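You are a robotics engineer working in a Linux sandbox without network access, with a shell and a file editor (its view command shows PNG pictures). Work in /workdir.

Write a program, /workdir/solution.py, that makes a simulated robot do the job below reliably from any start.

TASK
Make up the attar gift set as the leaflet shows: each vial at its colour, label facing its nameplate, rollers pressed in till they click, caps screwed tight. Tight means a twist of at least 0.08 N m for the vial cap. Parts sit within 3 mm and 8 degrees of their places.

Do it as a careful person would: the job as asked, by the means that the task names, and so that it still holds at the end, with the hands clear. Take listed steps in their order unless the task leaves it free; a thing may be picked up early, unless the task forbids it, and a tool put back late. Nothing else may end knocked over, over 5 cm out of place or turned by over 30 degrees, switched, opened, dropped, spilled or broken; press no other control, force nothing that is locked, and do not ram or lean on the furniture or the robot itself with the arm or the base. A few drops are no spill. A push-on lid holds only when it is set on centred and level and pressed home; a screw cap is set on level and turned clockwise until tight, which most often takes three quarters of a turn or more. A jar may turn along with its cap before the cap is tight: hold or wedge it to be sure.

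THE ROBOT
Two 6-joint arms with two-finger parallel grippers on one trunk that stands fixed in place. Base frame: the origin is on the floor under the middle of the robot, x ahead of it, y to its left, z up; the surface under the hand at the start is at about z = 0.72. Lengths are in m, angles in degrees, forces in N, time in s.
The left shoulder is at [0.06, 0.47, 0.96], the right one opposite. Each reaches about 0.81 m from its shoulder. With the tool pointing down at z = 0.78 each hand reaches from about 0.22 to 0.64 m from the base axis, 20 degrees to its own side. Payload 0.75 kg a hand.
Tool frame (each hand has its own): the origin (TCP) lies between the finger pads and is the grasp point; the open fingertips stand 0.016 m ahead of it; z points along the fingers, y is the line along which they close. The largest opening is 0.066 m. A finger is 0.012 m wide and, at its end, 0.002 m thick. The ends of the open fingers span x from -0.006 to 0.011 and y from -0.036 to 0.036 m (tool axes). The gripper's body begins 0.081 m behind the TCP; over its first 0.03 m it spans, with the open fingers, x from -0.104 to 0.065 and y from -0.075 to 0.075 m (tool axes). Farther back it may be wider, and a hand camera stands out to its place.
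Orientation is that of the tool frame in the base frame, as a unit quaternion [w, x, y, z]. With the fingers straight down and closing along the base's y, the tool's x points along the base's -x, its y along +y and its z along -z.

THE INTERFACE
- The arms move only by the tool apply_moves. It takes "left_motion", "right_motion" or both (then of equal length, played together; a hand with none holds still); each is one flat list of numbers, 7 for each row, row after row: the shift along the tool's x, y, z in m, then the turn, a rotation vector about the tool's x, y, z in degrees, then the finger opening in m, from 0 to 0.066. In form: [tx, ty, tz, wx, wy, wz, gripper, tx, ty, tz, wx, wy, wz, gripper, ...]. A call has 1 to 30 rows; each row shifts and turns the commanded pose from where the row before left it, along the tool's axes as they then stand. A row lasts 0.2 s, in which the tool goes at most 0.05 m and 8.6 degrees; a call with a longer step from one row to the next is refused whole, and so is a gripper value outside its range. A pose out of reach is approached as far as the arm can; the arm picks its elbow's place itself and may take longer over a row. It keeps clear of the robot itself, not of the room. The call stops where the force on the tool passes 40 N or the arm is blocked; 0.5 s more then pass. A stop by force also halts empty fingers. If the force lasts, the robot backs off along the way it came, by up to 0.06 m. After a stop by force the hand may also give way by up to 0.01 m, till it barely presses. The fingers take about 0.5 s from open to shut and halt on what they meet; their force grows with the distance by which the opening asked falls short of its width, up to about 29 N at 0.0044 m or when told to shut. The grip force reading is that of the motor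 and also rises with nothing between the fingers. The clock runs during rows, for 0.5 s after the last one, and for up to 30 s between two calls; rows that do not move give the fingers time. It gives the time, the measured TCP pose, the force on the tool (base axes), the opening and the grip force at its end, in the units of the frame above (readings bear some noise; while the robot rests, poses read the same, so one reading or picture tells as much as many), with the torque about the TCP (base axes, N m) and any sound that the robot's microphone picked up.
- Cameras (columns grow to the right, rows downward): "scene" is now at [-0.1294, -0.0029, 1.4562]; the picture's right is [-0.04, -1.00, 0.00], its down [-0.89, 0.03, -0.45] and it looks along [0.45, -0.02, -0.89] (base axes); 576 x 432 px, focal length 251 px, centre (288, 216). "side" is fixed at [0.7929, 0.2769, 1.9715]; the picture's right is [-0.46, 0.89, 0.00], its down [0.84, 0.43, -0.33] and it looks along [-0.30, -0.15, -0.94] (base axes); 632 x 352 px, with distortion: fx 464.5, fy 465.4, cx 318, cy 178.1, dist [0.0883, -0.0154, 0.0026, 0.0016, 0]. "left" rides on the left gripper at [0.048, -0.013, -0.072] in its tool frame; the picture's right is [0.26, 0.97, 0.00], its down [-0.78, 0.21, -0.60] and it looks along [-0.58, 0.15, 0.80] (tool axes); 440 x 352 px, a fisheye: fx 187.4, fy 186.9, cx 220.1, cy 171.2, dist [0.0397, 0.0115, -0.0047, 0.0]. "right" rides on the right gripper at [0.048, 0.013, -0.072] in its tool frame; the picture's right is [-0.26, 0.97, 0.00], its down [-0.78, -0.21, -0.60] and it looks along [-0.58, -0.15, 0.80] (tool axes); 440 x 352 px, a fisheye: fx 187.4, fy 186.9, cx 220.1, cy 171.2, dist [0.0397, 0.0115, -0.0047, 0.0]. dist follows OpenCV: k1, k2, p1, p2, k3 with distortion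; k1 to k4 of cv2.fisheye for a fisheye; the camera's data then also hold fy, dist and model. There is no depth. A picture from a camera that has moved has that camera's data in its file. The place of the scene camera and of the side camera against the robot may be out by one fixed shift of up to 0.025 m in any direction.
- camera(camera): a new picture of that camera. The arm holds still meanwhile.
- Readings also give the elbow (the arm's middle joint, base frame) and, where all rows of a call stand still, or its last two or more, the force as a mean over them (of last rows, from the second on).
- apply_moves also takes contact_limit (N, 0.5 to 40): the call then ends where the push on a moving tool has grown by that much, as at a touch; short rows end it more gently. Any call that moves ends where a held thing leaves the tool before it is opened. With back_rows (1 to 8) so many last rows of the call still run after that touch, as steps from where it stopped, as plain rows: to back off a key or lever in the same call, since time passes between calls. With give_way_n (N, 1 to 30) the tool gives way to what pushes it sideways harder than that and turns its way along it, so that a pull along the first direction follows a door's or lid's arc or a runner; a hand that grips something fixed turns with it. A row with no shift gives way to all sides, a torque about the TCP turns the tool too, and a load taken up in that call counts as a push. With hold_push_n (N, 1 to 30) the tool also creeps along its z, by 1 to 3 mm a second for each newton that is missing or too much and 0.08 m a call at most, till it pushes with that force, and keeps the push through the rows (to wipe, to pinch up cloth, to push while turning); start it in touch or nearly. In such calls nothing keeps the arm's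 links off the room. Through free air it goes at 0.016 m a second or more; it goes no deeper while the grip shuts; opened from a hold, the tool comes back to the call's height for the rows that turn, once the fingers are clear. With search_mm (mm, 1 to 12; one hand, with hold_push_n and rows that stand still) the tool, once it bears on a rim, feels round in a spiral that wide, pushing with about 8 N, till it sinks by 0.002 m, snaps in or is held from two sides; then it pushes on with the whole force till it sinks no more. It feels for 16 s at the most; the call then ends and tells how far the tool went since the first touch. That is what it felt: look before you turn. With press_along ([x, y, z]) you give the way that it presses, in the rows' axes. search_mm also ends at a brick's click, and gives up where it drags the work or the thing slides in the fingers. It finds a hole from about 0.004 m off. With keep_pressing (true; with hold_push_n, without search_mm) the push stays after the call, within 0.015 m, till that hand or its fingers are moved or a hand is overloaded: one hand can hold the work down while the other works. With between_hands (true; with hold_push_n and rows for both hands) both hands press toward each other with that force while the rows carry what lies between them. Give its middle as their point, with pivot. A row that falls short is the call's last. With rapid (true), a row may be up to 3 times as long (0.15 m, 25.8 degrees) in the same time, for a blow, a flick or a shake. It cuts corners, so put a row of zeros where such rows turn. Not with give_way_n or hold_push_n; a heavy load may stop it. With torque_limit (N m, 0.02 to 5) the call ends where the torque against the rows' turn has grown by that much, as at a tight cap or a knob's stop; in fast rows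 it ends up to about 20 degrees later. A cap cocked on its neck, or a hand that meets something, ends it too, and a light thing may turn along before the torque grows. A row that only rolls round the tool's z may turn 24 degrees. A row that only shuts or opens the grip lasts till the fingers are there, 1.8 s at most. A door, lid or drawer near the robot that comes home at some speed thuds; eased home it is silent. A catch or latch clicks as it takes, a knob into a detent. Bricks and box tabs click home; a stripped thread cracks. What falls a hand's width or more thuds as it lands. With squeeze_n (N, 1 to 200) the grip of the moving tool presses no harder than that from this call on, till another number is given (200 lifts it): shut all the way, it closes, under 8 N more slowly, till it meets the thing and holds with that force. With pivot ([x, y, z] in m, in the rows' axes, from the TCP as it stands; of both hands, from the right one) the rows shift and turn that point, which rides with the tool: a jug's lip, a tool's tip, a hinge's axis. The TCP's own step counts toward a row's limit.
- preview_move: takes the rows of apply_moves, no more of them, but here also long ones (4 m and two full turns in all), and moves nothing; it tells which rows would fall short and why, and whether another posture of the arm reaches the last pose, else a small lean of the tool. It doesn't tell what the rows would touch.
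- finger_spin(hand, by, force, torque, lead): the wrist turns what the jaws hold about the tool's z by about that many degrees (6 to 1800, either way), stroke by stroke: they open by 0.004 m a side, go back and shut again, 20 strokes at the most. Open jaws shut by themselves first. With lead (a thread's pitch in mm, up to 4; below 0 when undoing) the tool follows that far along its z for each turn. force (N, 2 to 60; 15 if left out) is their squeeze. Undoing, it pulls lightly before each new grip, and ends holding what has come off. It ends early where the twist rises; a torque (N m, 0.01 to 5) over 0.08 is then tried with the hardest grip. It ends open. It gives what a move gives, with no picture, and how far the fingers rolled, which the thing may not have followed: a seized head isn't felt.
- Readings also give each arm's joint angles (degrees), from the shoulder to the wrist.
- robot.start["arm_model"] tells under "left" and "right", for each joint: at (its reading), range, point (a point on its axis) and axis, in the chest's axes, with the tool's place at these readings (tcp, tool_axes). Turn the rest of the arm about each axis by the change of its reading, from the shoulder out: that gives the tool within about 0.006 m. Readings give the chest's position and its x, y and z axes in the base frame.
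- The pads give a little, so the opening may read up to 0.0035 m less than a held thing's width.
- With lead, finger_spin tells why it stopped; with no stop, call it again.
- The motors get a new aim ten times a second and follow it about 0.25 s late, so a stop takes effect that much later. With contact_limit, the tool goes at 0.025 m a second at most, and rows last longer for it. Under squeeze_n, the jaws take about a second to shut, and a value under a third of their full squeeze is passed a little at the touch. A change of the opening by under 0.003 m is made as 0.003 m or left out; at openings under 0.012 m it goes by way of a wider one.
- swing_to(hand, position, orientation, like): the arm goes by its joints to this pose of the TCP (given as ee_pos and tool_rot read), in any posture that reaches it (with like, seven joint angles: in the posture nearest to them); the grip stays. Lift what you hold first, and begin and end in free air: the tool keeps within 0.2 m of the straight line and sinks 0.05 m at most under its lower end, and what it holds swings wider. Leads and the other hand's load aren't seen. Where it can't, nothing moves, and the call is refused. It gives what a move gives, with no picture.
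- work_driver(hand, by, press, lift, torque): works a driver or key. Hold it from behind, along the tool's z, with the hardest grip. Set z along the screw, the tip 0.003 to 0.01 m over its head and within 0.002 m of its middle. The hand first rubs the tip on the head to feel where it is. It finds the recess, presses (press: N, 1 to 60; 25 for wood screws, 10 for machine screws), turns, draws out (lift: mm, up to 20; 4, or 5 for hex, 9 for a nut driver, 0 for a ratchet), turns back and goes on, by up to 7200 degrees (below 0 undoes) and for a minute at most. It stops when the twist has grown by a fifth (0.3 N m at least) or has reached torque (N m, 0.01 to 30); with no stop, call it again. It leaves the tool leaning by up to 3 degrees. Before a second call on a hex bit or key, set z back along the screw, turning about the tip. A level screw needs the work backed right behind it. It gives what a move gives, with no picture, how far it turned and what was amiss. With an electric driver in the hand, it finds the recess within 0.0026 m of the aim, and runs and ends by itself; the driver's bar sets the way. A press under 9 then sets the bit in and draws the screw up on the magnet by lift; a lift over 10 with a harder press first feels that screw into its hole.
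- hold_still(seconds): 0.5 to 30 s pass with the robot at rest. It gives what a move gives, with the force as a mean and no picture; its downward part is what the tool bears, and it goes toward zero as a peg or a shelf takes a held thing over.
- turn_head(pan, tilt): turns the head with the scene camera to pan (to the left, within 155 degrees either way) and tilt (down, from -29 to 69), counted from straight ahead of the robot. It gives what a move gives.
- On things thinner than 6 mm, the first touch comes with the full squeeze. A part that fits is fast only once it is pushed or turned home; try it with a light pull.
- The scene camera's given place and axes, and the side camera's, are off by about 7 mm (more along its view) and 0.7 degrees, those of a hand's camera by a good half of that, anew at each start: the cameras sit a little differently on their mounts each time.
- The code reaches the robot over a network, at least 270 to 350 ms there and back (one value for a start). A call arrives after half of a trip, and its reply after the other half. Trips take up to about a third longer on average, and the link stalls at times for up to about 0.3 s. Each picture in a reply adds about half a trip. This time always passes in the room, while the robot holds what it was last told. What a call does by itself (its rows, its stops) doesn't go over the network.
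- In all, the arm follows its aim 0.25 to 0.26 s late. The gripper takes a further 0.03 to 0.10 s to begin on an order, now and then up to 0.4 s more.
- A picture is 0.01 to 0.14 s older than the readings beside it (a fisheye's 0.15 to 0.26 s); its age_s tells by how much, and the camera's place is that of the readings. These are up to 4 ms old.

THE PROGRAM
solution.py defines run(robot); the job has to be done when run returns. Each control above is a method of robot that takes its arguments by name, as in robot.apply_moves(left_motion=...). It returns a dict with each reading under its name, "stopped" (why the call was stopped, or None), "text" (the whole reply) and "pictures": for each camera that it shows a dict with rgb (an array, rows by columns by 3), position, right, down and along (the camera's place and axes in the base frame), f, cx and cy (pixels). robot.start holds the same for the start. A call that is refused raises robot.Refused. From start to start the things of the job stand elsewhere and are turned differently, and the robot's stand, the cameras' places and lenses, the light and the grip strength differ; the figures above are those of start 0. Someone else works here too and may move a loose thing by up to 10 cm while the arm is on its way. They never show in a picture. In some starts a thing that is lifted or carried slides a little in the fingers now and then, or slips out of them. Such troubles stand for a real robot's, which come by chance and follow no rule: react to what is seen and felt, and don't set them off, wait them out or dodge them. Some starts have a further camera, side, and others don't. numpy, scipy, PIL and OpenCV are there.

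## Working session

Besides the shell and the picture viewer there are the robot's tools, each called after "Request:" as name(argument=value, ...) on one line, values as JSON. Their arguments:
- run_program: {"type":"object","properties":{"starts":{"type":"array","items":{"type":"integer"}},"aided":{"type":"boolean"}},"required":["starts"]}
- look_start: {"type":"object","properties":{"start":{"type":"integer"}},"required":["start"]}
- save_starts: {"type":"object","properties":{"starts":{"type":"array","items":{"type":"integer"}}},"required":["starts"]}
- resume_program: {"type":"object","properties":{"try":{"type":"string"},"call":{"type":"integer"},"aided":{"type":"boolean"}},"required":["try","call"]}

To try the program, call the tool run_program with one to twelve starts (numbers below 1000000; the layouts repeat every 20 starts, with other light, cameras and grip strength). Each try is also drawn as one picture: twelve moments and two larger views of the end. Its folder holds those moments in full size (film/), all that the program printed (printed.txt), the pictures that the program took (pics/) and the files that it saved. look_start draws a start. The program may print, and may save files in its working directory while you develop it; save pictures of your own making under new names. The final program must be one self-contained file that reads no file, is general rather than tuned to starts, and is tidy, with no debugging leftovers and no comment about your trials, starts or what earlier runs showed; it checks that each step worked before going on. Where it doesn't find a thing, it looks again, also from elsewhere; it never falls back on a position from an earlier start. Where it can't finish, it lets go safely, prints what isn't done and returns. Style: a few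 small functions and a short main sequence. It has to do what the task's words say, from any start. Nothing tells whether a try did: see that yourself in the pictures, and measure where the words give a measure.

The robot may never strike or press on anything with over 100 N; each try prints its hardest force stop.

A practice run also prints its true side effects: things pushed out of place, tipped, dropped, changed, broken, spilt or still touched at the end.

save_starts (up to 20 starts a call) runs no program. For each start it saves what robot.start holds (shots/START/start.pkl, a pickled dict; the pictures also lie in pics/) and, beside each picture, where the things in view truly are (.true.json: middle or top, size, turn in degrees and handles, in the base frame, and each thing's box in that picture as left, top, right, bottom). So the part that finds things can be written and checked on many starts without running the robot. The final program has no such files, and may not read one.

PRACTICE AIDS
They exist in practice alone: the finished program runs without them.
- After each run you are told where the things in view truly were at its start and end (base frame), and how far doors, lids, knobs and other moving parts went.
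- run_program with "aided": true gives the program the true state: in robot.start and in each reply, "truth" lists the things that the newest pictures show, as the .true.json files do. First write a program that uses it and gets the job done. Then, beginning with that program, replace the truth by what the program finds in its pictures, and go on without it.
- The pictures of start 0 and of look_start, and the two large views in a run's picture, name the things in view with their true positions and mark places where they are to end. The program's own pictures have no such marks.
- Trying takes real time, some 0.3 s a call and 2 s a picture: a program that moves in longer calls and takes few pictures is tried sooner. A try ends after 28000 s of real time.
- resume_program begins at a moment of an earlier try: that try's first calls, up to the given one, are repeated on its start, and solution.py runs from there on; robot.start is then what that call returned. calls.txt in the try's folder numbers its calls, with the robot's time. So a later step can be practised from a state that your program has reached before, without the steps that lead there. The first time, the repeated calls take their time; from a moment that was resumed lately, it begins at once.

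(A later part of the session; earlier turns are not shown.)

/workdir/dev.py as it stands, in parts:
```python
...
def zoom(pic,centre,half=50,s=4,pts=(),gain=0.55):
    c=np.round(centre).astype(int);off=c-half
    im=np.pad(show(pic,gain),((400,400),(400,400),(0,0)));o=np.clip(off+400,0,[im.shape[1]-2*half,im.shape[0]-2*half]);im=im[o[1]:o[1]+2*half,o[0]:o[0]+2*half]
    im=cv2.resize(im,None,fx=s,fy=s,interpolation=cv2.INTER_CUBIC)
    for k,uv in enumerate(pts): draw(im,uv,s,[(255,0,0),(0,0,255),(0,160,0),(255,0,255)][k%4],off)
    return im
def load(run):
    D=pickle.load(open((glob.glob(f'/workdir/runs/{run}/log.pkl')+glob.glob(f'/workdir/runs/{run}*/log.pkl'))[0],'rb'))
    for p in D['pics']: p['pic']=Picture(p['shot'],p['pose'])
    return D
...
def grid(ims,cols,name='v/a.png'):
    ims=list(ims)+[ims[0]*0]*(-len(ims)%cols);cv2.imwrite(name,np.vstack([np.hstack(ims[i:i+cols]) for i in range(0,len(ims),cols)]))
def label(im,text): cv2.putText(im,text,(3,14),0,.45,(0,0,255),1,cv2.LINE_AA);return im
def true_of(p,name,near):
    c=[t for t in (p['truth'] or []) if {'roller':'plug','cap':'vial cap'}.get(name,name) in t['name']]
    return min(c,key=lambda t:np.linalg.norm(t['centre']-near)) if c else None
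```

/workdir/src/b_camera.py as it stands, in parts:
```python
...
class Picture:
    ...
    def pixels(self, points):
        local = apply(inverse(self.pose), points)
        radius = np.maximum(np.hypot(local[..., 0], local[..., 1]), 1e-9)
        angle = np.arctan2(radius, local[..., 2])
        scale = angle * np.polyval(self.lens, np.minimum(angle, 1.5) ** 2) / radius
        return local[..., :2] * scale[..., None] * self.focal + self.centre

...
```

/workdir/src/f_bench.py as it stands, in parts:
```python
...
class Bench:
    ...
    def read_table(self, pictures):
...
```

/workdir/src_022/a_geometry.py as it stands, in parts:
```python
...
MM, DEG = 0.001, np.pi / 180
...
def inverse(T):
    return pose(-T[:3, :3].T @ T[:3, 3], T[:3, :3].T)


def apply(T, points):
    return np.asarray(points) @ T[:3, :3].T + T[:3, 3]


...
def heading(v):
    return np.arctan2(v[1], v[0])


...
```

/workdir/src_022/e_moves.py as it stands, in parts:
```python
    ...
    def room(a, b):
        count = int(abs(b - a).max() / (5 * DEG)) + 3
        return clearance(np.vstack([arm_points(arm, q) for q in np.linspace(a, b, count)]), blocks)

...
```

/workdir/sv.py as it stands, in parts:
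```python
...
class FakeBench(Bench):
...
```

```bash
cd /workdir && cat harness.py exp.py rep.sh ctx.sh calls.py dev.py sv.py; ls runs | tail -12; ls runs/033_start20 | head -30
```

```text
# ---------------------------------------------------------------- development harness
import pickle, contextlib, traceback, time
np.set_printoptions(precision=2, suppress=True, linewidth=200)
LOG = []
U6 = np.repeat([1e3, 57.296], 3)
class Spy:
    def __init__(s, robot):
        s._r = robot; s.start = robot.start; s.Refused = robot.Refused; s.n = 0; s.truth = {}
    def __getattr__(s, name):
        def call(**kw):
            r = getattr(s._r, name)(**kw); s.n += 1; s.last = r
            extra = [l for l in r['text'].split('\n') if not l.startswith(('stops so far', 't:', 'left_', 'right_', 'chest', 'head', 'left joints', 'right joints'))]
            if name != 'camera' and (extra or r.get('stopped')) and 'torque grew' not in (r.get('stopped') or ''): print('  [%d]' % s.n, (r.get('stopped') or str(extra)).split(';')[0][:110])
            LOG.append(('call', s.n, name, kw, {k: v for k, v in r.items() if k != 'pictures'}))
            return r
        return call
_look = Arm.look
PICS = []; BENCH = []
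def look(s, tag=''):
    import sys
    p = _look(s); p.tag = tag = tag or sys._getframe(1).f_code.co_name + '<' + sys._getframe(2).f_code.co_name
    shot = s.robot.last['pictures'][s.hand]
    PICS.append(dict(n=s.robot.n, tag=tag, hand=s.hand, shot=shot, pose=p.pose, tool=s.tool, readings=s.readings, gap=s.gap, truth=s.robot.last.get('truth'),
                     tools={a.hand: (a.tool, a.gap) for a in ARMS}, held=s.held, kind=s.part and s.part.kind.name,
                     stand=BENCH and BENCH[0].stand, stage=BENCH and list(BENCH[0].stage.values())))
    return p
Arm.look = look
ARMS = []
_init = Arm.__init__
def init(s, *a):
    _init(s, *a); ARMS.append(s)
Arm.__init__ = init
def run(robot):
    with open('out.txt', 'w') as f, contextlib.redirect_stdout(f):
        try: main(Spy(robot))
        except Exception: traceback.print_exc(file=f)
    pickle.dump(dict(log=LOG, pics=PICS, cal={a.hand: (a.offset, a.mount, a.mount_error) for a in ARMS}), open('log.pkl', 'wb'))
    print(open("out.txt").read()[-40:])
def start_key(robot): return tuple(np.round(np.r_[robot.start['left_ee_pos'], robot.start['right_ee_pos']], 4))
def quat(T): return [float(v) for v in np.roll(Rotation.from_matrix(T[:3, :3]).as_quat(), 1)]
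def truths(robot):
    seen = {}
    for t in list(robot.start.get('truth') or []) + [t for p in PICS for t in (p['truth'] or [])]:
        seen[t['name'], round(t['centre'][0], 2), round(t['centre'][1], 2)] = t
    return list(seen.values())
def calibrated(robot, arms):
    import os
    name = '/workdir/cal/%s.pkl' % '_'.join('%.4f' % v for v in start_key(robot))
    if os.path.exists(name):
        stand, cal, TT = pickle.load(open(name, 'rb'))
        for a in arms: a.offset, a.mount, a.mount_error = cal[a.hand]
        for a in arms[::-1]: park(a)
    else:
        stand, views = calibrate(arms); TT = truths(robot)
        print(np.array([v.error for v in views]))
        pickle.dump((stand, {a.hand: (a.offset, a.mount, a.mount_error) for a in arms}, TT), open('cal_' + os.path.basename(name), 'wb'))
    print('stand', to_vector(stand) * U6, 'calls', robot.n)
    for a in arms: print(a.offset / DEG, a.mount_error * U6)
    t = [t for t in TT if 'stand' in t['name']][0]
    return stand, TT, stand @ inverse(level_pose(*t['centre'][:2], t['yaw'] * DEG, STAND_TOP))
def st(arm,tag,target=None):
    r=arm.reply;h=arm.hand
    print(tag,'n',arm.robot.n,'t',r['t'],'p',arm.tool[:3,3]*1e3,'miss',None if target is None else arm.miss(target)*U6,'gap',arm.gap,'gf',r[h+'_finger_force'],'F',r[h+'_contact_force'],'M',r[h+'_wrist_torque'],'lag',(arm.command-arm.readings)/DEG,'sag',arm.sag/DEG)
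def resync(arm): arm.command=arm.readings+arm.sag
def truth_now(arm,name,near=None,tag=''):
    arm.look(tag); c=[t for t in PICS[-1]['truth'] if name in t['name']]
    if near is not None: c.sort(key=lambda t:np.linalg.norm(np.array(t['centre'][:2])-near[:2]))
    print('   truth',tag,c[:1] and (c[0]['name'],c[0]['centre'],c[0]['yaw'],c[0]['tilt'],c[0]['foot_top_z']))
    return c[0] if c else None
def goto(arm,T,tag,**k):
    arm.line(T);n=arm.robot.n;ok=arm.settle(T,**k);st(arm,tag+' %s/%d'%(ok,arm.robot.n-n),T)
def layout_of(robot):
    for s in range(20):
        if start_key(robot)==tuple(np.round(np.r_[[(st:=pickle.load(open('/workdir/shots/%d/start.pkl'%s,'rb')))['left_ee_pos'],st['right_ee_pos']]].ravel(),4)): return s

def ck_name(r): return 'ck_%s.pkl' % '_'.join('%.4f' % v for v in np.r_[r['t'], r['left_ee_pos'], r['right_ee_pos']])
KINDS = {k.name: k for k in VIALS + [ROLLER, CAP]}
def checkpoint(bench, extra, tag):
    robot = bench.arms[0].robot; robot.hold_still(seconds=0.5)
    extra = dict(extra, n=robot.n + extra.get('n0', 0))
    pk = lambda p: (p.kind.name, p.pose, p.score)
    d = {k: v for k, v in vars(bench).items() if k not in ('arms', 'parts', 'stage', 'mistaken')}
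    pickle.dump((d, [{k: v for k, v in vars(a).items() if k not in ('robot', 'reply', 'part')} for a in bench.arms], [pk(p) for p in bench.parts],
                 {v.name: b for v, b in bench.stage.items()}, extra), open(ck_name(robot.last), 'wb'))
    print('CHECKPOINT', tag, 'call', robot.n + extra.get('n0', 0), 't', robot.last['t'])
def restore(bench):
    import os
    import glob
    r = bench.arms[0].robot.start; key = lambda n: np.array([float(v) for v in n.split('ck_')[1][:-4].split('_')])
    if r['t'] < 1: return None
    gap, name = min((np.linalg.norm((key(n) - key(ck_name(r))) * [1e-4, 1, 1, 1, 1, 1, 1]), n) for n in glob.glob('/workdir/cal/ck_*'))
    print('restore', gap, name, r['t'])
    d, arms, parts, built, extra = pickle.load(open(name, 'rb')); un = lambda p: Part(KINDS[p[0]], *p[1:])
    vars(bench).update(d); bench.parts = [un(p) for p in parts]; bench.stage = {KINDS[k]: (b if isinstance(b, int) else (0, 1, 3, 4)[len(b)]) for k, b in built.items()}
    for a, v in zip(bench.arms, arms): vars(a).update(v)
    return extra
def truth_of(name, near):
    c = [t for t in (PICS[-1]['truth'] or []) if name in t['name'] and (name != 'roller' or 'plug' in t['name'])]
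    c.sort(key=lambda t: np.linalg.norm(np.array(t['centre']) - near))
    return c[0] if c else None
def compare(tag, name, T, length):
    mid = apply(T, (0, 0, length / 2)); t = truth_of(name, mid)
    print('   %s %s n%d est %s tilt %.0f yaw %.0f' % (tag, name, PICS[-1]['n'], mid * 1e3, np.arccos(np.clip(T[2, 2], -1, 1)) / DEG, heading(T[:, 0] if T[2, 2] > .7 else T[:, 2]) / DEG),
          t and 'true-est %s tilt %s yaw %s' % ((np.array(t['centre']) - mid) * 1e3, t['tilt'], t['yaw']))
def spy(name, after):
    f = globals()[name]
    def g(*a, **k):
        r = f(*a, **k); after(r, *a, **k); return r
    globals()[name] = g
def show_carry(c, *a):
    if c: g = c.grasp.pose; print('PLAN', a[1].kind.name if len(a) > 1 else 'stand', c.arm.hand, 'final' if c.final else 'stage', 'pitch %.0f cost %.1f' % (np.arccos(np.clip(-g[2, 2], -1, 1)) / DEG, c.cost), 'ends' if abs(g[2, 1]) > .5 else '', c.start[:3, 3], c.end[:3, 3], 'cam z %.2f %.2f' % ((c.start @ g)[2, 0], (c.end @ g)[2, 0]))
spy('plan_carry', show_carry); spy('plan_stand', show_carry)
spy('find_in_hand', lambda r, arm, *a: compare('held', arm.part.kind.name, arm.tool @ arm.held, arm.part.kind.length))
spy('fit_stand', lambda r, bench, *a: compare('fit', 'stand', bench.stand, -.024))
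_letgo = let_go
def let_go(arm):
    part, T = arm.part, arm.part and arm.tool @ arm.held; _letgo(arm)
    if part and part.kind is not STAND_KIND: arm.look('released'); compare('released', part.kind.name, T, part.kind.length)
_fr = fit_resting
def fit_resting(*a, **k):
    import sys
    r = _fr(*a, **k)
    if sys._getframe(1).f_code.co_name == 'pick_up': print('   again %.2f' % r.score, (r.pose - a[3] @ a[2])[:3, 3] * 1e3)
    return r
_insp = Bench.inspect
def inspect(s, part, *a):
    n = len(PICS); r = _insp(s, part, *a); compare('inspected(%d, %s)' % (len(PICS) - n, r), part.kind.name, part.pose, part.kind.length); return r
Bench.inspect = inspect
def begin(robot):
    bench = Bench(robot); BENCH.append(bench); extra = restore(bench)
    if extra is not None: extra['n0'] = extra.get('n', 0)
    if extra is None:
        bench.stand, TT, fix = calibrated(robot, bench.arms); extra = dict(fix=fix)
        bench.survey(); print('survey', ['%s %.2f %s' % (p.kind.name, p.score, p.middle[:2]) for p in bench.parts], bench.front)
        checkpoint(bench, extra, 'survey')
    return bench, extra


spy('find_on_axis', lambda r, pic, pieces, T, *a: print('   axis n%d' % PICS[-1]['n'], {id(NECK): 'neck', id(ROLLER_TOP): 'roller', id(CAP_TOP): 'cap'}[id(pieces)], 'score %.2f' % r[1], (r[0] - T)[:2, 3] * 1e3))
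AIM = []
_move = move
def move(arm, T, stride=0.012, touching=False):
    _move(arm, T, stride, touching)
    if AIM and touching:
        rim, edge = AIM[0]; d = (apply(arm.tool @ arm.held, edge) - apply(rim, edge)) * 1e3; out = unit(rim[:3, :3] @ edge) if edge.any() else rim[:3, 0]
        print('      n%d edge out %.1f side %.1f z %.1f' % (arm.robot.n, d @ out, d @ np.cross(UP, out), d[2]), 'Fz', arm.reply[arm.hand + '_contact_force'][2])
def aimed(name):
    f = globals()[name]
    def g(arm, rim, *a):
        AIM[:] = [(rim, a[0] if a else np.zeros(3))]
        try: r = f(arm, rim, *a); print('   ', name, arm.part.kind.name, 'OK' if r else 'MISSED'); return r
        finally: AIM.clear()
    globals()[name] = g
aimed('tilt_in'); aimed('slip_over')
_dip = dip_in
def dip_in(arm, rim):
    n = arm.robot.n; d = _dip(arm, rim); e = (arm.tool @ arm.held - rim)[:2, 3] * 1e3; a = unit(arm.tool[:3, 2] * [1, 1, 0])[:2]
    print('    dip_in roller', 'OK' if d > .003 else 'MISSED', 'n%d calls %d depth %.1f ahead %.1f left %.1f' % (arm.robot.n, arm.robot.n - n, d * 1e3, e @ a, e @ [-a[1], a[0]]), 'Fz', arm.reply[arm.hand + '_contact_force'][2])
    return d
def show_turn(r, bench, arm, vial):
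    c, v, s = (truth_of(n, arm.tool[:3, 3]) or {} for n in ('vial cap', 'attar vial', 'stand'))
    print('   turned n%d %.0f' % (arm.robot.n, r / DEG), 'before: cap', c.get('centre'), c.get('yaw'), c.get('tilt'), 'vial', v.get('centre'), v.get('yaw'), 'stand', s.get('centre'), s.get('yaw'), 'tool', arm.tool[:3, 3] * 1e3)
spy('turn_cap', show_turn)
def work(bench, extra, until=TIGHT):
    troubles, lost = 0, False
    while min(bench.stage.values()) < until and troubles < 10:
        try:
            if lost: free_hands(bench); look_around(bench); print('survey', ['%s %.2f %s' % (p.kind.name, p.score, p.middle[:2]) for p in bench.parts])
            lost = False; next_step(bench)
            checkpoint(bench, extra, ''.join(map(str, bench.stage.values())))
        except Trouble as e:
            print('TROUBLE n%d' % (bench.arms[0].robot.n + extra.get('n0', 0)), e); troubles += 1; lost = True
    free_hands(bench)
    for arm in bench.arms: park(arm)
    print('END', list(bench.stage.values()), 'troubles', troubles)
def main(robot):
    work(*begin(robot))
#!/bin/bash
for d in /workdir/runs/$1_start*; do echo "== $(basename $d) $(tail -1 $d/out.txt | cut -c1-100) | $(grep -a 'tilt_in\|dip_in\|slip_over' $d/out.txt | awk '{printf "%s%s ", substr($2,1,3), ($3=="OK"?"+":"-")}')| turns $(grep -a 'turned n' $d/out.txt | awk '{printf "%s ", $3}')"; grep -a "TROUBLE\|Error" $d/out.txt | cut -c1-150; done
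#!/bin/bash
# ctx.sh run pattern before after
grep -a -v "torque grew\|fit fit_stand" /workdir/runs/$1/out.txt | grep -a -m1 -B${3:-6} -A${4:-0} "$2" | sed 's/  */ /g' | cut -c1-175
import pickle,sys,numpy as np
D=pickle.load(open(f'runs/{sys.argv[1]}/log.pkl','rb'));h=None
for c in D['log']:
    r=c[4]
    if 'right_motion' in c[3]: h='right'
    if 'left_motion' in c[3]: h='left'
    if int(sys.argv[2])<=c[1]<=int(sys.argv[3]):
        if c[2]!='apply_moves': print(c[1],c[2]);continue
        m=np.reshape(c[3][h+'_motion'],(-1,7))
        print(c[1],h[0],len(m),np.round(np.array(r[h+'_ee_pos'])*1e3,1),'F',r[h+'_contact_force'],'gap',r[h+'_opening'],m[-1,6].round(4),{k:v for k,v in c[3].items() if 'motion' not in k} or '',(r.get('stopped') or '')[:60])
import glob,pickle,sys
for _f in sorted(glob.glob('/workdir/src/[a-y]_*.py')): exec(compile(open(_f).read(),_f,'exec'))
from sheet import sheet
np.set_printoptions(precision=2,suppress=True,linewidth=200)
def given_pose(p):
    U,_,V=np.linalg.svd(np.column_stack([p['right'],p['down'],p['along']])); return pose(p['position'],U@V)
def show(pic,gain=0.55): return (np.clip(pic.light*gain,0,1)**(1/2.2)*255).astype(np.uint8)[:,:,::-1].copy()
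def draw(im,uv,s,col=(0,0,255),off=(0,0)):
    for u in np.asarray(uv).reshape(-1,2): cv2.circle(im,(int(((u[0]-off[0]+.5)*s-.5)*16),int(((u[1]-off[1]+.5)*s-.5)*16)),14,col,-1,cv2.LINE_AA,4)
def zoom(pic,centre,half=50,s=4,pts=(),gain=0.55):
    c=np.round(centre).astype(int);off=c-half
    im=np.pad(show(pic,gain),((400,400),(400,400),(0,0)));o=np.clip(off+400,0,[im.shape[1]-2*half,im.shape[0]-2*half]);im=im[o[1]:o[1]+2*half,o[0]:o[0]+2*half]
    im=cv2.resize(im,None,fx=s,fy=s,interpolation=cv2.INTER_CUBIC)
    for k,uv in enumerate(pts): draw(im,uv,s,[(255,0,0),(0,0,255),(0,160,0),(255,0,255)][k%4],off)
    return im
def load(run):
    D=pickle.load(open((glob.glob(f'/workdir/runs/{run}/log.pkl')+glob.glob(f'/workdir/runs/{run}*/log.pkl'))[0],'rb'))
    for p in D['pics']: p['pic']=Picture(p['shot'],p['pose'])
    return D
def raw(p): return p['shot']['rgb'][:,:,::-1].copy()
U6=np.repeat([1e3,57.296],3)
def plane(pic,T,u=(-20,20),v=(-5,65),s=8,gain=.5,grid=5):
    """picture laid on the x-z plane of T (mm), with a grid"""
    U,V=np.meshgrid(np.arange(u[0],u[1],1/s),np.arange(v[1],v[0],-1/s))
    im=lookup(show(pic,gain),pic.pixels(apply(T,np.dstack([U,0*U,V])*MM)),cv2.INTER_CUBIC).copy()
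    for a in range(int(np.ceil(u[0]/grid))*grid,u[1],grid):
        for b in range(int(np.ceil(v[0]/grid))*grid,v[1],grid):
            cv2.circle(im,(int((a-u[0])*s),int((v[1]-b)*s)),1 if (a%10 or b%10) else 2,(255,0,0) if a and b else (0,0,255),-1)
    return im
def facing(T,eye):
    e=apply(inverse(T),eye);return T@pose((0,0,0),rot_z(heading(e)+np.pi/2))
def poly_dist(pic,corners,pts):
    """signed pixel distance of pts from a convex piece's outline"""
    ring=silhouette(corners,pic.eye)-pic.eye
    inward=unit(np.cross(ring,np.roll(ring,-1,0)))
    return -(unit(pic.rays(pts))@inward.T).min(1)*pic.focal[0]
def fit_shape(sets,make,p0,psig,sigma=(3,3,.05,.1,.1,5),reaches=(3,2,2,2),view_sigma=0.4):
    """sets: list of (pictures,T). returns params, poses"""
    p=np.array(p0,float);Ts=[T for _,T in sets];nv=sum(len(s[0]) for s in sets);sh=np.zeros((nv,2))
    for reach in reaches:
        obs=[];M=make(p);v=0
        for k,(pics,_) in enumerate(sets):
            for pic in pics:
                eye=apply(inverse(Ts[k]),pic.eye)
                for m,piece in enumerate(M):
                    pts,al=outline(piece[0],eye);keep=np.ones(len(pts),bool)
                    for o in M:
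                        if o is not piece and o[2] and piece[2]: keep&=~covered(pts,o[0],eye,.004)
                    if len(piece)>3: keep&=piece[3](pts,eye)
                    if keep.sum()<2: continue
                    e,n,f,_=find_edges(pic,apply(Ts[k],pts[keep]),al[keep]@Ts[k][:3,:3].T,np.tile(piece[1],(keep.sum(),1)),reach)
                    if f.any(): obs.append((k,v,pic,m,e[f]))
                v+=1
        sg=np.array(sigma)*np.repeat([MM,DEG],3)
        def res(x):
            M=make(x[:len(p)]);TT=[Ts[k]@from_vector(x[len(p)+6*k:][:6]*sg) for k in range(len(sets))];S=x[len(p)+6*len(sets):].reshape(-1,2)
            return np.concatenate([poly_dist(pic,apply(TT[k],M[m][0]),e+S[v]) for k,v,pic,m,e in obs]+[(x[:len(p)]-p0)/psig*.3,x[len(p):len(p)+6*len(sets)]*.3,S.ravel()/view_sigma*.3*3])
        r=least_squares(res,np.r_[p,np.zeros(6*len(sets)),sh.ravel()],loss='soft_l1',f_scale=.3,max_nfev=12,diff_step=None,x_scale=1.0)
        p=r.x[:len(p)];Ts=[Ts[k]@from_vector(r.x[len(p)+6*k:][:6]*sg) for k in range(len(sets))];sh=r.x[len(p)+6*len(sets):].reshape(-1,2)
        print(p,'med',np.median(abs(r.fun)).round(3),len(r.fun))
    return p,Ts
def overlay(pic,M,T,half=40,s=5,gain=.5):
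    pts,al,st=model_edges([m[:3] for m in M],apply(inverse(T),pic.eye))
    uv=pic.pixels(apply(T,pts));return zoom(pic,(uv.min(0)+uv.max(0))/2,half,s,[uv],gain)
def lying(c,yaw,length): 
    return pose(c,rot_z(yaw)@rot_y(np.pi/2))@pose((0,0,-length/2))
def recal(D):
    for p in D['pics']:
        o,m,e=D['cal'][p['hand']];p['pic'].pose=forward(p['hand'],p['readings']+o)@m@from_vector(e)
    return D
DS=(0,1,2,3,5,6,7,9,12,15,16,19)
def data(s):
    D=pickle.load(open(f'runs/009_start{s}/log.pkl','rb'));parts,fix,stand=pickle.load(open(f'runs/009_start{s}/parts.pkl','rb'))
    P=[p for p in D['pics'] if p['tag']]
    for p in P: p['pic']=Picture(p['shot'],p['pose'])
    return P,parts,fix,stand
def grid(ims,cols,name='v/a.png'):
    ims=list(ims)+[ims[0]*0]*(-len(ims)%cols);cv2.imwrite(name,np.vstack([np.hstack(ims[i:i+cols]) for i in range(0,len(ims),cols)]))
def label(im,text): cv2.putText(im,text,(3,14),0,.45,(0,0,255),1,cv2.LINE_AA);return im
def true_of(p,name,near):
    c=[t for t in (p['truth'] or []) if {'roller':'plug','cap':'vial cap'}.get(name,name) in t['name']]
    return min(c,key=lambda t:np.linalg.norm(t['centre']-near)) if c else None
from t32 import *
def survey_set(s):
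    name=f'v/survey_{s}.pkl'
    if not os.path.exists(name):
        run=glob.glob(f'runs/03[12]_start{s}')[0];D=pickle.load(open(run+'/log.pkl','rb'))
        stand,cal,TT=pickle.load(open(glob.glob(run+'/cal_*.pkl')[0],'rb'))
        P=[p for p in D['pics'] if p['tag'].startswith('look_at<survey')]
        seen={(t['name'],tuple(np.round(t['centre'],2))):t for t in TT+[t for p in P for t in p['truth'] or []]}
        pickle.dump((P,stand,list(seen.values())),open(name,'wb'))
    P,stand,TT=pickle.load(open(name,'rb'))
    for p in P: p['pic']=Picture(p['shot'],p['pose'])
    return P,stand,TT
def mapim(c): return (np.clip(c*.5,0,1)**(1/2.2)*255).astype(np.uint8)[::-1,::-1,::-1].copy()
def contour(im,m,col): cv2.drawContours(im,cv2.findContours(m[::-1,::-1].astype(np.uint8),cv2.RETR_LIST,cv2.CHAIN_APPROX_NONE)[0],-1,col,1)
def mpix(p): return (int(MAP.shape[1]-1-(p[1]-MAP[0,0,1])/CELL),int(MAP.shape[0]-1-(p[0]-MAP[0,0,0])/CELL))
class FakeBench(Bench):
    def __init__(s,stand,stage=(0,0,0)):
        s.stand,s.parts,s.room,s.front=stand,[],list(UNEXPLORED),.2;s.stage=dict(zip(VIALS,stage))
def kind_of(t):
    n=t['name'];return 'roller' if 'plug' in n else 'cap' if 'vial cap' in n else n.split()[0] if 'attar vial' in n else None
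if __name__=='__main__':
    ims=[]
    for s in range(20,40):
        P,stand,TT=survey_set(s);c=table_map([p['pic'] for p in P],0.0);im=mapim(c)
        contour(im,clearance(MAP[...,None,:],[find_leaflet(table_map([p['pic'] for p in P],0.01))])<.001,(0,0,255))
        L=[t for t in TT if t['name']=='leaflet' and t['centre'][1]>-.3]
        if L: print(s,L[0]['centre'],L[0]['yaw'],L[0]['size'],L[0]['tilt'])
        ims.append(label(im[:100,30:430].copy(),str(s)))
    grid(ims,3)
032_start34
032_start35
032_start36
032_start37
032_start38
032_start39
033_start20
033_start21
033_start22
033_start23
033_start25
033_start26
calls.txt
ck_167.3000_0.3993_0.4726_0.9768_0.3932_-0.0429_0.8178.pkl
ck_53.1000_0.3992_0.4726_0.9765_0.3098_-0.1791_0.8985.pkl
film
film.png
log.pkl
out.txt
pics
printed.txt
solution.py
```

```bash
cd /workdir && ./rep.sh 033; cat t32.py | head -40; ./ctx.sh 033_start23 "TROUBLE" 22 8; echo; ./ctx.sh 033_start25 "n614" 16 6
```

```text
== 033_start20 END [1, 0, 0] troubles 10 | ros+ | turns 
TROUBLE n114 the arm was stopped on its way
TROUBLE n156 the jasmine is not where it was seen
TROUBLE n187 no loose jasmine is in sight
TROUBLE n225 the jasmine cannot be brought to its place
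TROUBLE n264 the jasmine cannot be brought to its place
TROUBLE n303 the jasmine cannot be brought to its place
TROUBLE n342 the jasmine cannot be brought to its place
TROUBLE n381 the jasmine cannot be brought to its place
TROUBLE n420 the jasmine cannot be brought to its place
TROUBLE n459 the jasmine cannot be brought to its place
== 033_start21 END [5, 5, 5] troubles 2 | ros+ jas+ khu+ rol+ rol+ rol- rol+ cap+ cap+ cap+ | turns 149 149 150 149 150 147 10 8 149 150 150 149 150 138 8 150 150 149 150 150 137 5 
TROUBLE n33 the stand is not where it was seen
TROUBLE n530 the fingers missed the cap
== 033_start22 END [5, 5, 5] troubles 5 | ros+ jas+ khu+ rol+ rol- rol+ rol+ rol+ cap+ cap+ cap+ | turns 150 150 150 150 149 147 2 1 150 150 149 149 150 147 9 2 150 149 149 150 150 149 2 3 
TROUBLE n32 the stand is not where it was seen
TROUBLE n172 the hand was stopped or lost what it held
TROUBLE n223 the arm was stopped on its way
TROUBLE n346 no roller clicks into the rose vial
TROUBLE n464 the jasmine vial's neck is not where it should be
== 033_start23 END [5, 5, 5] troubles 1 | ros+ jas+ khu+ rol+ rol+ rol+ cap+ cap+ cap+ | turns 150 150 150 150 150 149 13 14 149 150 149 150 149 148 5 3 150 150 149 150 150 146 7 5 
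TROUBLE n296 the hand was stopped or lost what it held
== 033_start25 END [1, 1, 1] troubles 10 | ros+ jas+ khu+ | turns 
TROUBLE n66 the arm was stopped on its way
TROUBLE n122 the rose cannot be brought to its place
TROUBLE n159 the rose cannot be brought to its place
TROUBLE n220 the rose cannot be brought to its place
TROUBLE n257 the rose cannot be brought to its place
TROUBLE n294 the rose cannot be brought to its place
TROUBLE n331 the rose cannot be brought to its place
TROUBLE n368 the rose is not where it was seen
TROUBLE n537 the arm was stopped on its way
TROUBLE n619 the fingers missed the roller
== 033_start26 END [5, 5, 5] troubles 0 | ros+ jas+ khu+ rol+ rol- rol- rol- rol- rol- rol+ rol+ cap+ cap+ cap+ | turns 149 149 149 149 149 149 7 12 150 149 149 149 149 147 3 3 150 150 150 149 150 149 1 6 
from dev import *
import os
KIND={k.name:k for k in VIALS+[ROLLER,CAP]}
def gather(runs,tags,name):
    if os.path.exists(name): return pickle.load(open(name,'rb'))
    out=[]
    for run in runs:
        D=pickle.load(open(f'runs/{run}/log.pkl','rb'))
        for p in D['pics']:
            if p['tag'].startswith(tags): out.append(dict(p,run=run))
    pickle.dump(out,open(name,'wb'));return out
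R22=['022_start%d'%s for s in (1,3,4,5,6,7,12)]
if __name__=='__main__':
  P=gather(R22,('seat_vial',),'v/heldv.pkl')
  for p in P: p['pic']=Picture(p['shot'],p['pose'])
  first={}
  for i,p in enumerate(P):
    if i==0 or P[i-1]['run']!=p['run'] or P[i-1]['kind']!=p['kind'] or p['n']-P[i-1]['n']>40: h0=p['held']
    p['h0']=h0
  ring=[(c+[0,0,.06],s,False) for c,s,_ in NECK]
  def trial(tag,make,sigma,slides,reaches=(5,3,2,2),show=False):
    E=[];ims=[]
    for p in P:
        kind=KIND[p['kind']];M=make(kind);tool=p['tool']
        pieces=[(apply(p['h0'],c)-PADS,s,o) for c,s,o in M]
        fits=[fit_outline([p['pic']],pieces,shifted(tool@pose(PADS),-s*MM*UP),sigma,reaches) for s in slides]
        f=max(fits,key=lambda f:f.score);T=f.pose@pose(-PADS)@p['h0'];mid=apply(T,(0,0,.03));t=true_of(p,p['kind'],mid)
        e=(t['centre']-mid)*1e3;rel=np.zeros(2)*np.nan
        ts=true_of(p,'stand',mid)
        if np.linalg.norm(mid[:2]-p['stand'][:2,3])<.07:
            if 'fs' not in p: p['fs']=max([fit_outline([p['pic']],STAND,level_pose(*p['stand'][:2,3],ts['yaw']*DEG,STAND_TOP)@level_pose(x*MM,y*MM,0),(4,4,.5,.3,.3,3),(5,3,2,2),[apply(T,1.15*kind.hull)]) for x in (-5,0,5) for y in(-5,0,5)],key=lambda f:f.count)
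            fs=p['fs']
            if fs.score>.6: rel=e[:2]-(ts['centre'][:2]-fs.pose[:2,3])*1e3
        E.append([*rel,e[2],np.arccos(min(T[2,2],1))/DEG-t['tilt'],f.score])
        if show: print(p['run'],p['n'],p['kind'],np.array(E[-1]),t['tilt']);ims.append(label(overlay(p['pic'],M,T,62,2,gain=.4),'%s n%d %.2f dz %.1f'%(p['run'][9:],p['n'],f.score,e[2])))
    E=np.array(E);print(tag,'mean',np.nanmean(E,0),'sd',np.nanstd(E,0),'max',np.nanmax(abs(E-np.nanmedian(E,0)),0),'min score %.2f'%E[:,4].min())
    return E,ims
  S=(1.5,.3,1.5,.7,3,.7);SL=(0,2,4,6,8)
  E,ims=trial('ring+neck',lambda k:k.pieces+ring,S,SL,show=True)
  grid([ims[i] for i in np.argsort(-abs(E[:,2]-.5)-abs(E[:,3])/2)[:15]],5)
PLAN roller left final pitch 55 cost 0.4 [0.38 0.12 0.73] [ 0.33 -0.03 0.78] cam z -0.57 0.82
 fit fit_resting score 0.46 count 16 [-1.39 -1.44 -0.18 0. -0. 2.18]
 fit find_in_hand score 0.97 count 35 [-0.68 0.41 0.19 -0.05 -0.9 -0.09]
 fit find_in_hand score 0.95 count 35 [-1.28 0.56 1.04 -0.06 -0.69 -0.11]
 fit find_in_hand score 0.29 count 8 [-0.05 -0.22 -0.54 0.01 -0.08 0.06]
 fit find_in_hand score 0.26 count 7 [-0.49 -0.05 -0.08 -0.01 -0.07 0.02]
 fit find_in_hand score 0.26 count 7 [-0.79 0.14 0.45 -0. 0.02 -0.04]
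 held roller n257 est [365.5 7.92 819.8 ] tilt 1 yaw -133 true-est [5.5 4.08 0.2 ] tilt 1 yaw 34.0
 fit stand n257 est [336.37 -24.97 732. ] tilt 0 yaw 46 true-est [3.63 2.97 0. ] tilt 0 yaw 46.0
 axis n257 neck score 0.82 [-0.76 0.59]
 dip_in roller OK n263 calls 5 depth 5.9 ahead 0.3 left -0.9 Fz 2.9
 released roller n267 est [334.81 -24.04 792.62] tilt 0 yaw -133 true-est [ 5.19 3.04 -0.62] tilt 0 yaw 34.0
CHECKPOINT 321 call 268 t 525.0
 fit stand n271 est [336.58 -23.31 732. ] tilt 0 yaw 46 true-est [3.42 1.31 0. ] tilt 0 yaw 46.0
 axis n271 roller score 0.90 [0.37 0.3 ]
 [280 apply_moves] 546.5 None ['heard: snap']
CHECKPOINT 331 call 282 t 550.6
 inspected(3, True) roller n289 est [462.85 262.9 727.17] tilt 90 yaw -44 true-est [ 4.15 2.1 -0.17] tilt 90 yaw 133.0
PLAN roller left final pitch 65 cost 4.0 [0.46 0.27 0.73] [0.38 0.02 0.78] cam z -0.42 0.91
 fit fit_resting score 0.50 count 15 [-1.1 0.56 -0.14 -0. -0. -0.85]
 [295 apply_moves] 578.7 stopped in row 1 (left hand): the force on the tool passed its limit at 40 N (the readings are from after the stop); the commanded pose is now the mea
 [296 apply_moves] 580.5 stopped in row 4 (left hand): the force on the tool passed its limit at 54 N (the readings are from after the stop); the commanded pose is now the mea
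TROUBLE n296 the hand was stopped or lost what it held
 fit stand n301 est [337.16 -23.68 732. ] tilt 0 yaw 47 true-est [2.84 1.68 0. ] tilt 0 yaw 46.0
survey ['cap 1.89 [0.32 0.07]', 'cap 1.74 [0.32 0.2 ]', 'cap 1.62 [0.39 0.19]', 'roller 1.56 [0.46 0.27]', 'roller 1.03 [ 0.67 -0.16]']
 inspected(3, True) roller n333 est [462.93 262.97 727.22] tilt 90 yaw -44 true-est [ 4.07 2.03 -0.22] tilt 90 yaw 133.0
PLAN roller left stage pitch 90 cost 15.4 ends [0.46 0.27 0.73] [0.38 0.11 0.73] cam z 0.26 -0.00
 fit fit_resting score 0.70 count 14 [-0.66 0.04 -0.03 0. 0. 0.66]
 released roller n350 est [392.72 118.32 728.87] tilt 90 yaw 30 true-est [ 4.28 2.68 -1.87] tilt 90 yaw 149.0
 inspected(3, True) roller n356 est [392.23 118.69 727.09] tilt 90 yaw 60 true-est [ 4.77 2.31 -0.09] tilt 90 yaw 149.0
PLAN roller left final pitch 55 cost 0.4 [0.39 0.11 0.73] [0.38 0.02 0.78] cam z -0.57 0.82
```

View /workdir/runs/033_start25/film.png

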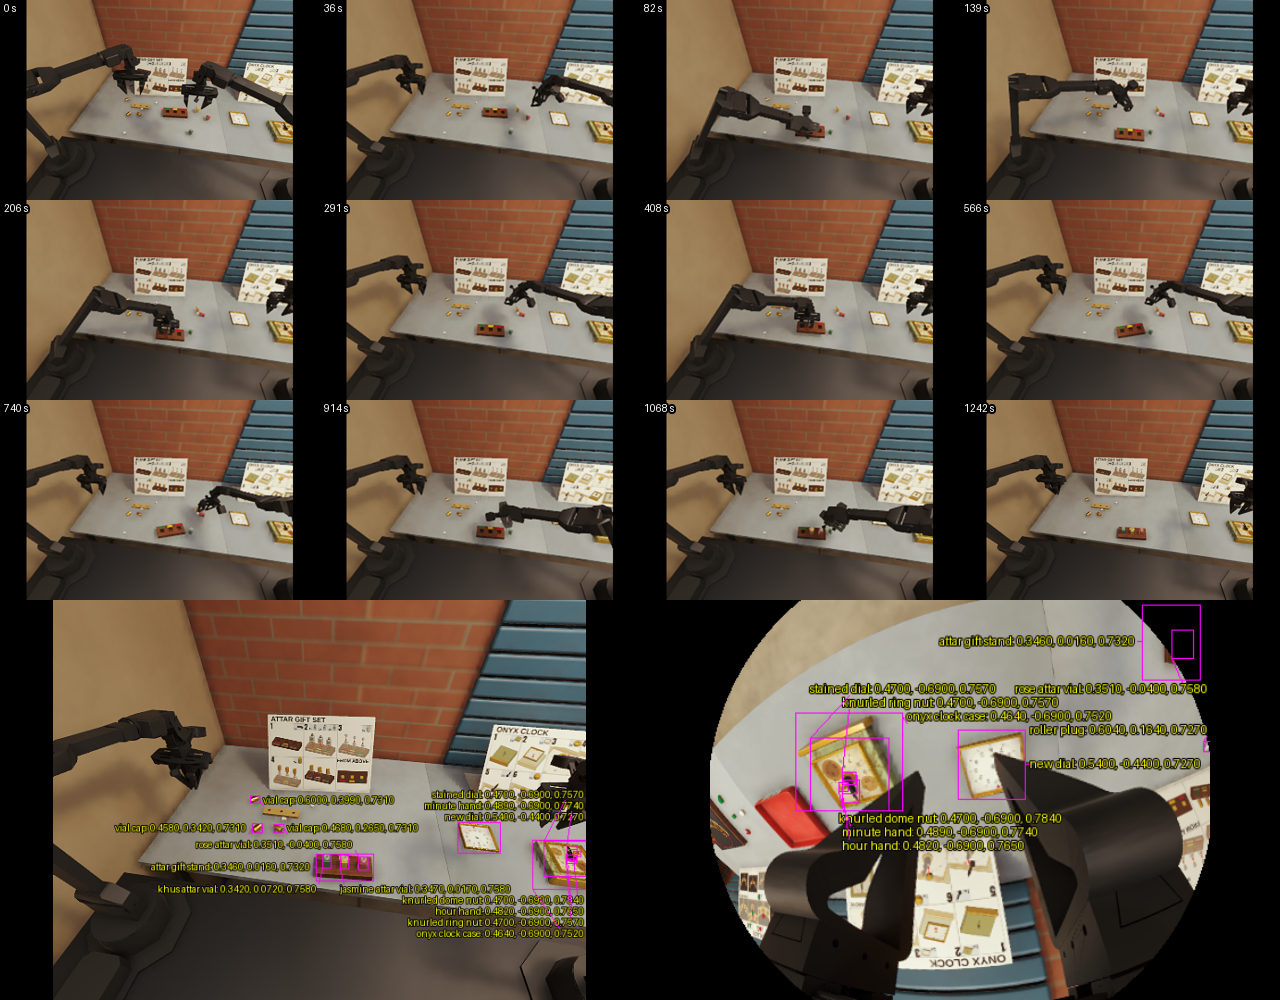

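```bash
cd /workdir && cat > t43.py <<'E'
from sv import *
ims=[]
for run,n in (('033_start23',292),('033_start25',614)):
    D=load(run)
    P=[p for p in D['pics'] if p['n']<=n+2]
    print([(p['n'],p['tag'][:12]) for p in P[-6:]])
    S=[p for p in P if p['tag'].startswith('look_at<survey')][-12:]
    b=FakeBench(S[-1]['stand'],S[-1]['stage']);b.mistaken=[];b.read_table([p['pic'] for p in S])
    print('room',[(inverse(r[0])[:3,3]*1e3,heading(inverse(r[0])[:,0])/DEG,r[1]*1e3) for r in b.room[2:]])
    print([(t['name'],t['centre'],t['yaw'],t['size']) for p in P for t in p['truth'] or [] if 'rack' in t['name']][:1])
    for p in P[-3:]:
        pic=p['pic'];pts=[]
        for into,half,_ in b.room[2:]:
            pts.append(pic.pixels(apply(inverse(into),np.array([[x,y,half[2]] for x in np.linspace(-half[0],half[0],40) for y in (-half[1],half[1])]+[[x,y,half[2]] for y in np.linspace(-half[1],half[1],40) for x in (-half[0],half[0])]))))
        t=true_of(P[-1],'roller',P[-1]['tool'][:3,3])
        ims.append(label(zoom(pic,pic.pixels(np.array(t['centre'])),70,3,pts),'%s n%d'%(run,p['n'])))
grid(ims,3)
E
python t43.py; python calls.py 033_start23 290 297;  python calls.py 033_start25 612 619
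```

```text
[(267, 'released'), (271, 'press_roller'), (285, 'look_at<insp'), (287, 'look_at<insp'), (289, 'look_at<insp'), (291, 'pick_up<fetc')]
room [(array([493. , 225. , 726.5]), np.float64(90.0), array([69.5, 19.5,  6.5])), (array([ 487. , -446. ,  726.5]), np.float64(0.0), array([53.5, 12.5,  6.5]))]
[]
[(588, 'seat_vial<ne'), (602, 'released'), (606, 'look_at<insp'), (608, 'look_at<insp'), (610, 'look_at<insp'), (612, 'pick_up<fetc')]
room [(array([548. , 279. , 726.5]), np.float64(90.0), array([69.5, 20.5,  6.5])), (array([ 548. , -420. ,  726.5]), np.float64(0.0), array([56.5, 38.5,  6.5]))]
[]
290 l 14 [473.7 261.1 780.7] F [-5.0, 3.2, 1.8] gap 0.0301 0.03  
291 camera
292 l 7 [471.9 260.3 748.9] F [-11.5, 6.8, 16.9] gap 0.0294 0.03  
293 l 1 [472.1 260.2 748.6] F [-13.9, 7.7, 25.6] gap 0.0294 0.03  
294 l 1 [472.2 260.2 748.5] F [-12.3, 6.2, 31.9] gap 0.0294 0.03  
295 l 1 [471.6 260.  749. ] F [-2.1, 0.2, 5.2] gap 0.0301 0.03  stopped in row 1 (left hand): the force on the tool passed i
296 l 4 [471.6 259.9 749. ] F [-2.8, 0.9, 5.6] gap 0.0298 0.03  stopped in row 4 (left hand): the force on the tool passed i
297 l 5 [471.1 260.8 766.6] F [8.0, -4.9, -4.5] gap 0.0301 0.03  
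612 camera
613 l 5 [518.8 265.6 747.6] F [-20.9, 9.7, 25.2] gap 0.0277 0.03  
614 l 2 [519.  265.4 748. ] F [-3.8, 1.2, 4.8] gap 0.0293 0.03  stopped in row 2 (left hand): the force on the tool passed i
615 l 3 [520.  265.6 747.3] F [-9.9, 5.2, 21.3] gap 0.0289 0.03  
616 l 1 [522.2 266.7 748.3] F [0.5, 1.1, 4.3] gap 0.0 0.0 {'squeeze_n': 25} stopped in row 1 (left hand): the force on the tool passed i
617 l 1 [521.7 267.  748.5] F [-1.2, 0.4, 0.5] gap 0.0039 0.004 {'squeeze_n': 200} 
618 l 1 [521.7 267.2 748.4] F [-3.0, 0.4, -0.2] gap 0.0129 0.013 {'squeeze_n': 200} 
619 l 8 [514.7 269.9 797.5] F [5.0, -1.0, -3.6] gap 0.0129 0.013  
```

View /workdir/v/a.png

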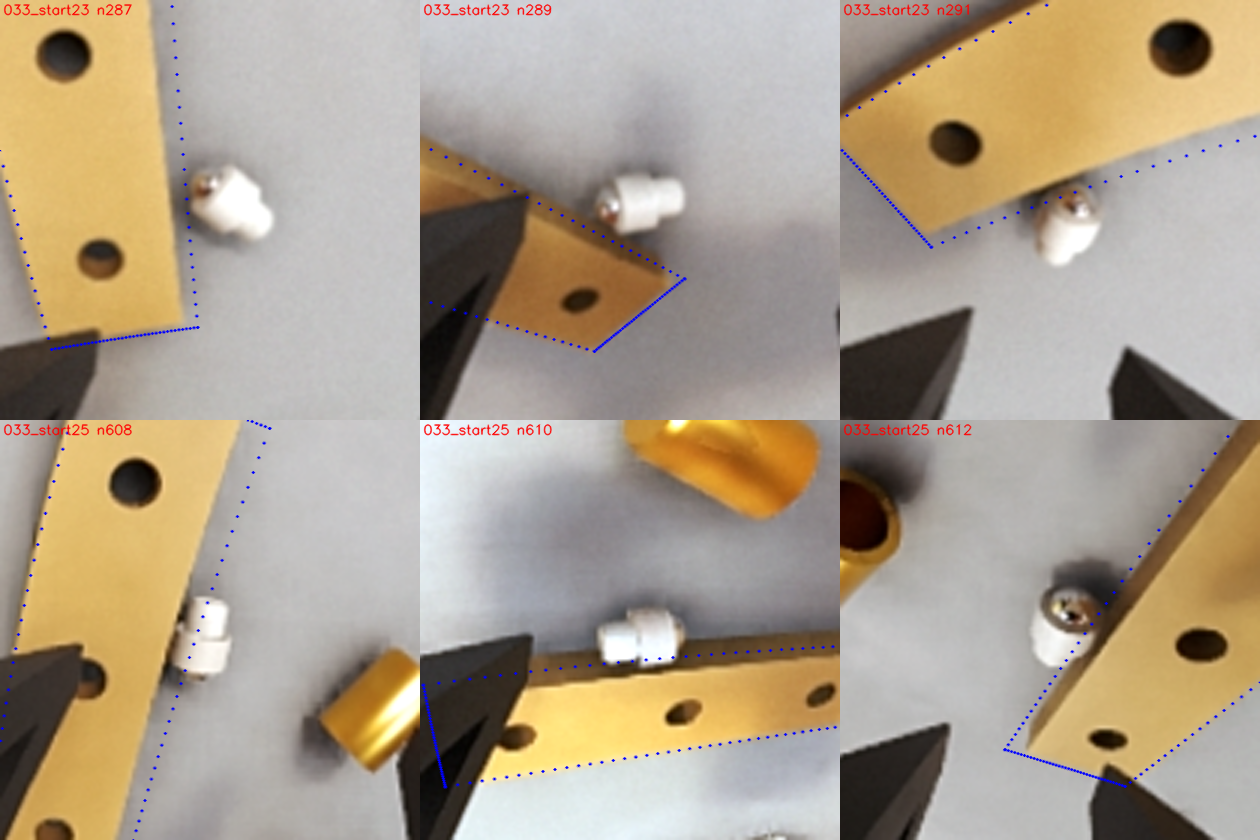

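```bash
cd /workdir && cat > t44.py <<'E'
from sv import *
for run in ('033_start23','033_start25'):
    for f in sorted(glob.glob(f'runs/{run}/ck_*'),key=lambda f:float(f.split('ck_')[1].split('_')[0])):
        d,arms,parts,built,extra=pickle.load(open(f,'rb'))
        print(run,extra['n'],built.values(),[(inverse(r[0])[:3,3]*1e3,r[1]*1e3) for r in d['room'][2:]])
E
python t44.py | cut -c1-220; diff <(sed -n '/^def find_clutter/,/^def likeness/p' runs/033_start23/solution.py) <(sed -n '/^def find_clutter/,/^def likeness/p' src/f_bench.py)
```

```text
033_start23 28 dict_values([0, 0, 0]) [(array([493. , 225. , 726.5]), array([69.5, 19.5,  6.5])), (array([ 487. , -446. ,  726.5]), array([53.5, 12.5,  6.5]))]
033_start23 85 dict_values([1, 0, 0]) [(array([493. , 225. , 726.5]), array([69.5, 19.5,  6.5])), (array([ 487. , -446. ,  726.5]), array([53.5, 12.5,  6.5]))]
033_start23 124 dict_values([1, 1, 0]) [(array([493. , 225. , 726.5]), array([69.5, 19.5,  6.5])), (array([ 487. , -446. ,  726.5]), array([53.5, 12.5,  6.5]))]
033_start23 157 dict_values([1, 1, 1]) [(array([493. , 225. , 726.5]), array([69.5, 19.5,  6.5])), (array([ 487. , -446. ,  726.5]), array([53.5, 12.5,  6.5]))]
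033_start23 209 dict_values([2, 1, 1]) [(array([493. , 225. , 726.5]), array([69.5, 19.5,  6.5])), (array([ 487. , -446. ,  726.5]), array([53.5, 12.5,  6.5]))]
033_start23 219 dict_values([3, 1, 1]) [(array([493. , 225. , 726.5]), array([69.5, 19.5,  6.5])), (array([ 487. , -446. ,  726.5]), array([53.5, 12.5,  6.5]))]
033_start23 268 dict_values([3, 2, 1]) [(array([493. , 225. , 726.5]), array([69.5, 19.5,  6.5])), (array([ 487. , -446. ,  726.5]), array([53.5, 12.5,  6.5]))]
033_start23 282 dict_values([3, 3, 1]) [(array([493. , 225. , 726.5]), array([69.5, 19.5,  6.5])), (array([ 487. , -446. ,  726.5]), array([53.5, 12.5,  6.5]))]
033_start23 386 dict_values([3, 3, 2]) [(array([494. , 224. , 726.5]), array([70.5, 18.5,  6.5])), (array([ 488. , -444. ,  726.5]), array([14.5, 52.5,  6.5]))]
033_start23 398 dict_values([3, 3, 3]) [(array([494. , 224. , 726.5]), array([70.5, 18.5,  6.5])), (array([ 488. , -444. ,  726.5]), array([14.5, 52.5,  6.5]))]
033_start23 427 dict_values([4, 3, 3]) [(array([494. , 224. , 726.5]), array([70.5, 18.5,  6.5])), (array([ 488. , -444. ,  726.5]), array([14.5, 52.5,  6.5]))]
033_start23 518 dict_values([5, 3, 3]) [(array([494. , 224. , 726.5]), array([70.5, 18.5,  6.5])), (array([ 488. , -444. ,  726.5]), array([14.5, 52.5,  6.5]))]
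033_start23 558 dict_values([5, 4, 3]) [(array([494. , 224. , 726.5]), array([70.5, 18.5,  6.5])), (array([ 488. , -444. ,  726.5]), array([14.5, 52.5,  6.5]))]
033_start23 647 dict_values([5, 5, 3]) [(array([494. , 224. , 726.5]), array([70.5, 18.5,  6.5])), (array([ 488. , -444. ,  726.5]), array([14.5, 52.5,  6.5]))]
033_start23 685 dict_values([5, 5, 4]) [(array([494. , 224. , 726.5]), array([70.5, 18.5,  6.5])), (array([ 488. , -444. ,  726.5]), array([14.5, 52.5,  6.5]))]
033_start23 783 dict_values([5, 5, 5]) [(array([494. , 224. , 726.5]), array([70.5, 18.5,  6.5])), (array([ 488. , -444. ,  726.5]), array([14.5, 52.5,  6.5]))]
033_start25 28 dict_values([0, 0, 0]) [(array([551. , 278. , 726.5]), array([70.5, 17.5,  6.5])), (array([ 549. , -420. ,  726.5]), array([38.5, 57.5,  6.5]))]
033_start25 490 dict_values([1, 0, 0]) [(array([548. , 280. , 726.5]), array([70.5, 20.5,  6.5])), (array([ 549. , -419. ,  726.5]), array([39.5, 57.5,  6.5]))]
033_start25 520 dict_values([1, 1, 0]) [(array([548. , 280. , 726.5]), array([70.5, 20.5,  6.5])), (array([ 549. , -419. ,  726.5]), array([39.5, 57.5,  6.5]))]
033_start25 603 dict_values([1, 1, 1]) [(array([548. , 279. , 726.5]), array([69.5, 20.5,  6.5])), (array([ 548. , -420. ,  726.5]), array([56.5, 38.5,  6.5]))]
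```

```bash
cd /workdir && cat > t45.py <<'E'
import pickle,glob,numpy as np
np.set_printoptions(precision=0,suppress=True,linewidth=200)
for f in sorted(glob.glob('runs/0[23]*/log.pkl')):
    try: D=pickle.load(open(f,'rb'))
    except Exception as e: continue
    L=D['log']
    for i,c in enumerate(L):
        if c[0]=='call' and 'left the' in (c[4].get('stopped') or '')+c[4]['text']:
            h='left' if 'left_motion' in c[3] else 'right'
            g=[x for x in L[:i] if x[0]=='call' and x[3].get('squeeze_n')==25]
            if not g: continue
            g=g[-1];p0=np.array(g[4][h+'_ee_pos']);p1=np.array(c[4][h+'_ee_pos'])
            P=[p for p in D['pics'] if p['n']<c[1]];S=P[-1].get('stand') if P else None
            later=[p for p in D['pics'] if p['n']>c[1]][:16]
            print(f[5:-8],'n',c[1],'gap %.0f'%(g[4][h+'_opening']*1e3),'from',p0*1e3,'at',p1*1e3,'stand dist %.0f'%(np.linalg.norm(p1[:2]-S[:2,3])*1e3) if S is not None and len(S) else '')
E
python t45.py
```

```text
022_start3 n 40 gap 30 from [440.  16. 748.] at [441.  16. 784.] stand dist 26
022_start3 n 227 gap 23 from [ 415. -167.  766.] at [410. -63. 807.] stand dist 69
033_start20 n 114 gap 23 from [ 566. -121.  765.] at [ 569. -110.  851.] stand dist 238
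033_start22 n 172 gap 23 from [ 337. -106.  762.] at [ 338. -105.  801.] stand dist 97
033_start22 n 223 gap 23 from [340. -99. 764.] at [342. -98. 802.] stand dist 88
033_start25 n 66 gap 23 from [ 502. -227.  764.] at [ 498. -210.  816.] stand dist 286
033_start25 n 537 gap 23 from [ 374. -104.  765.] at [ 374. -102.  806.] stand dist 134
```

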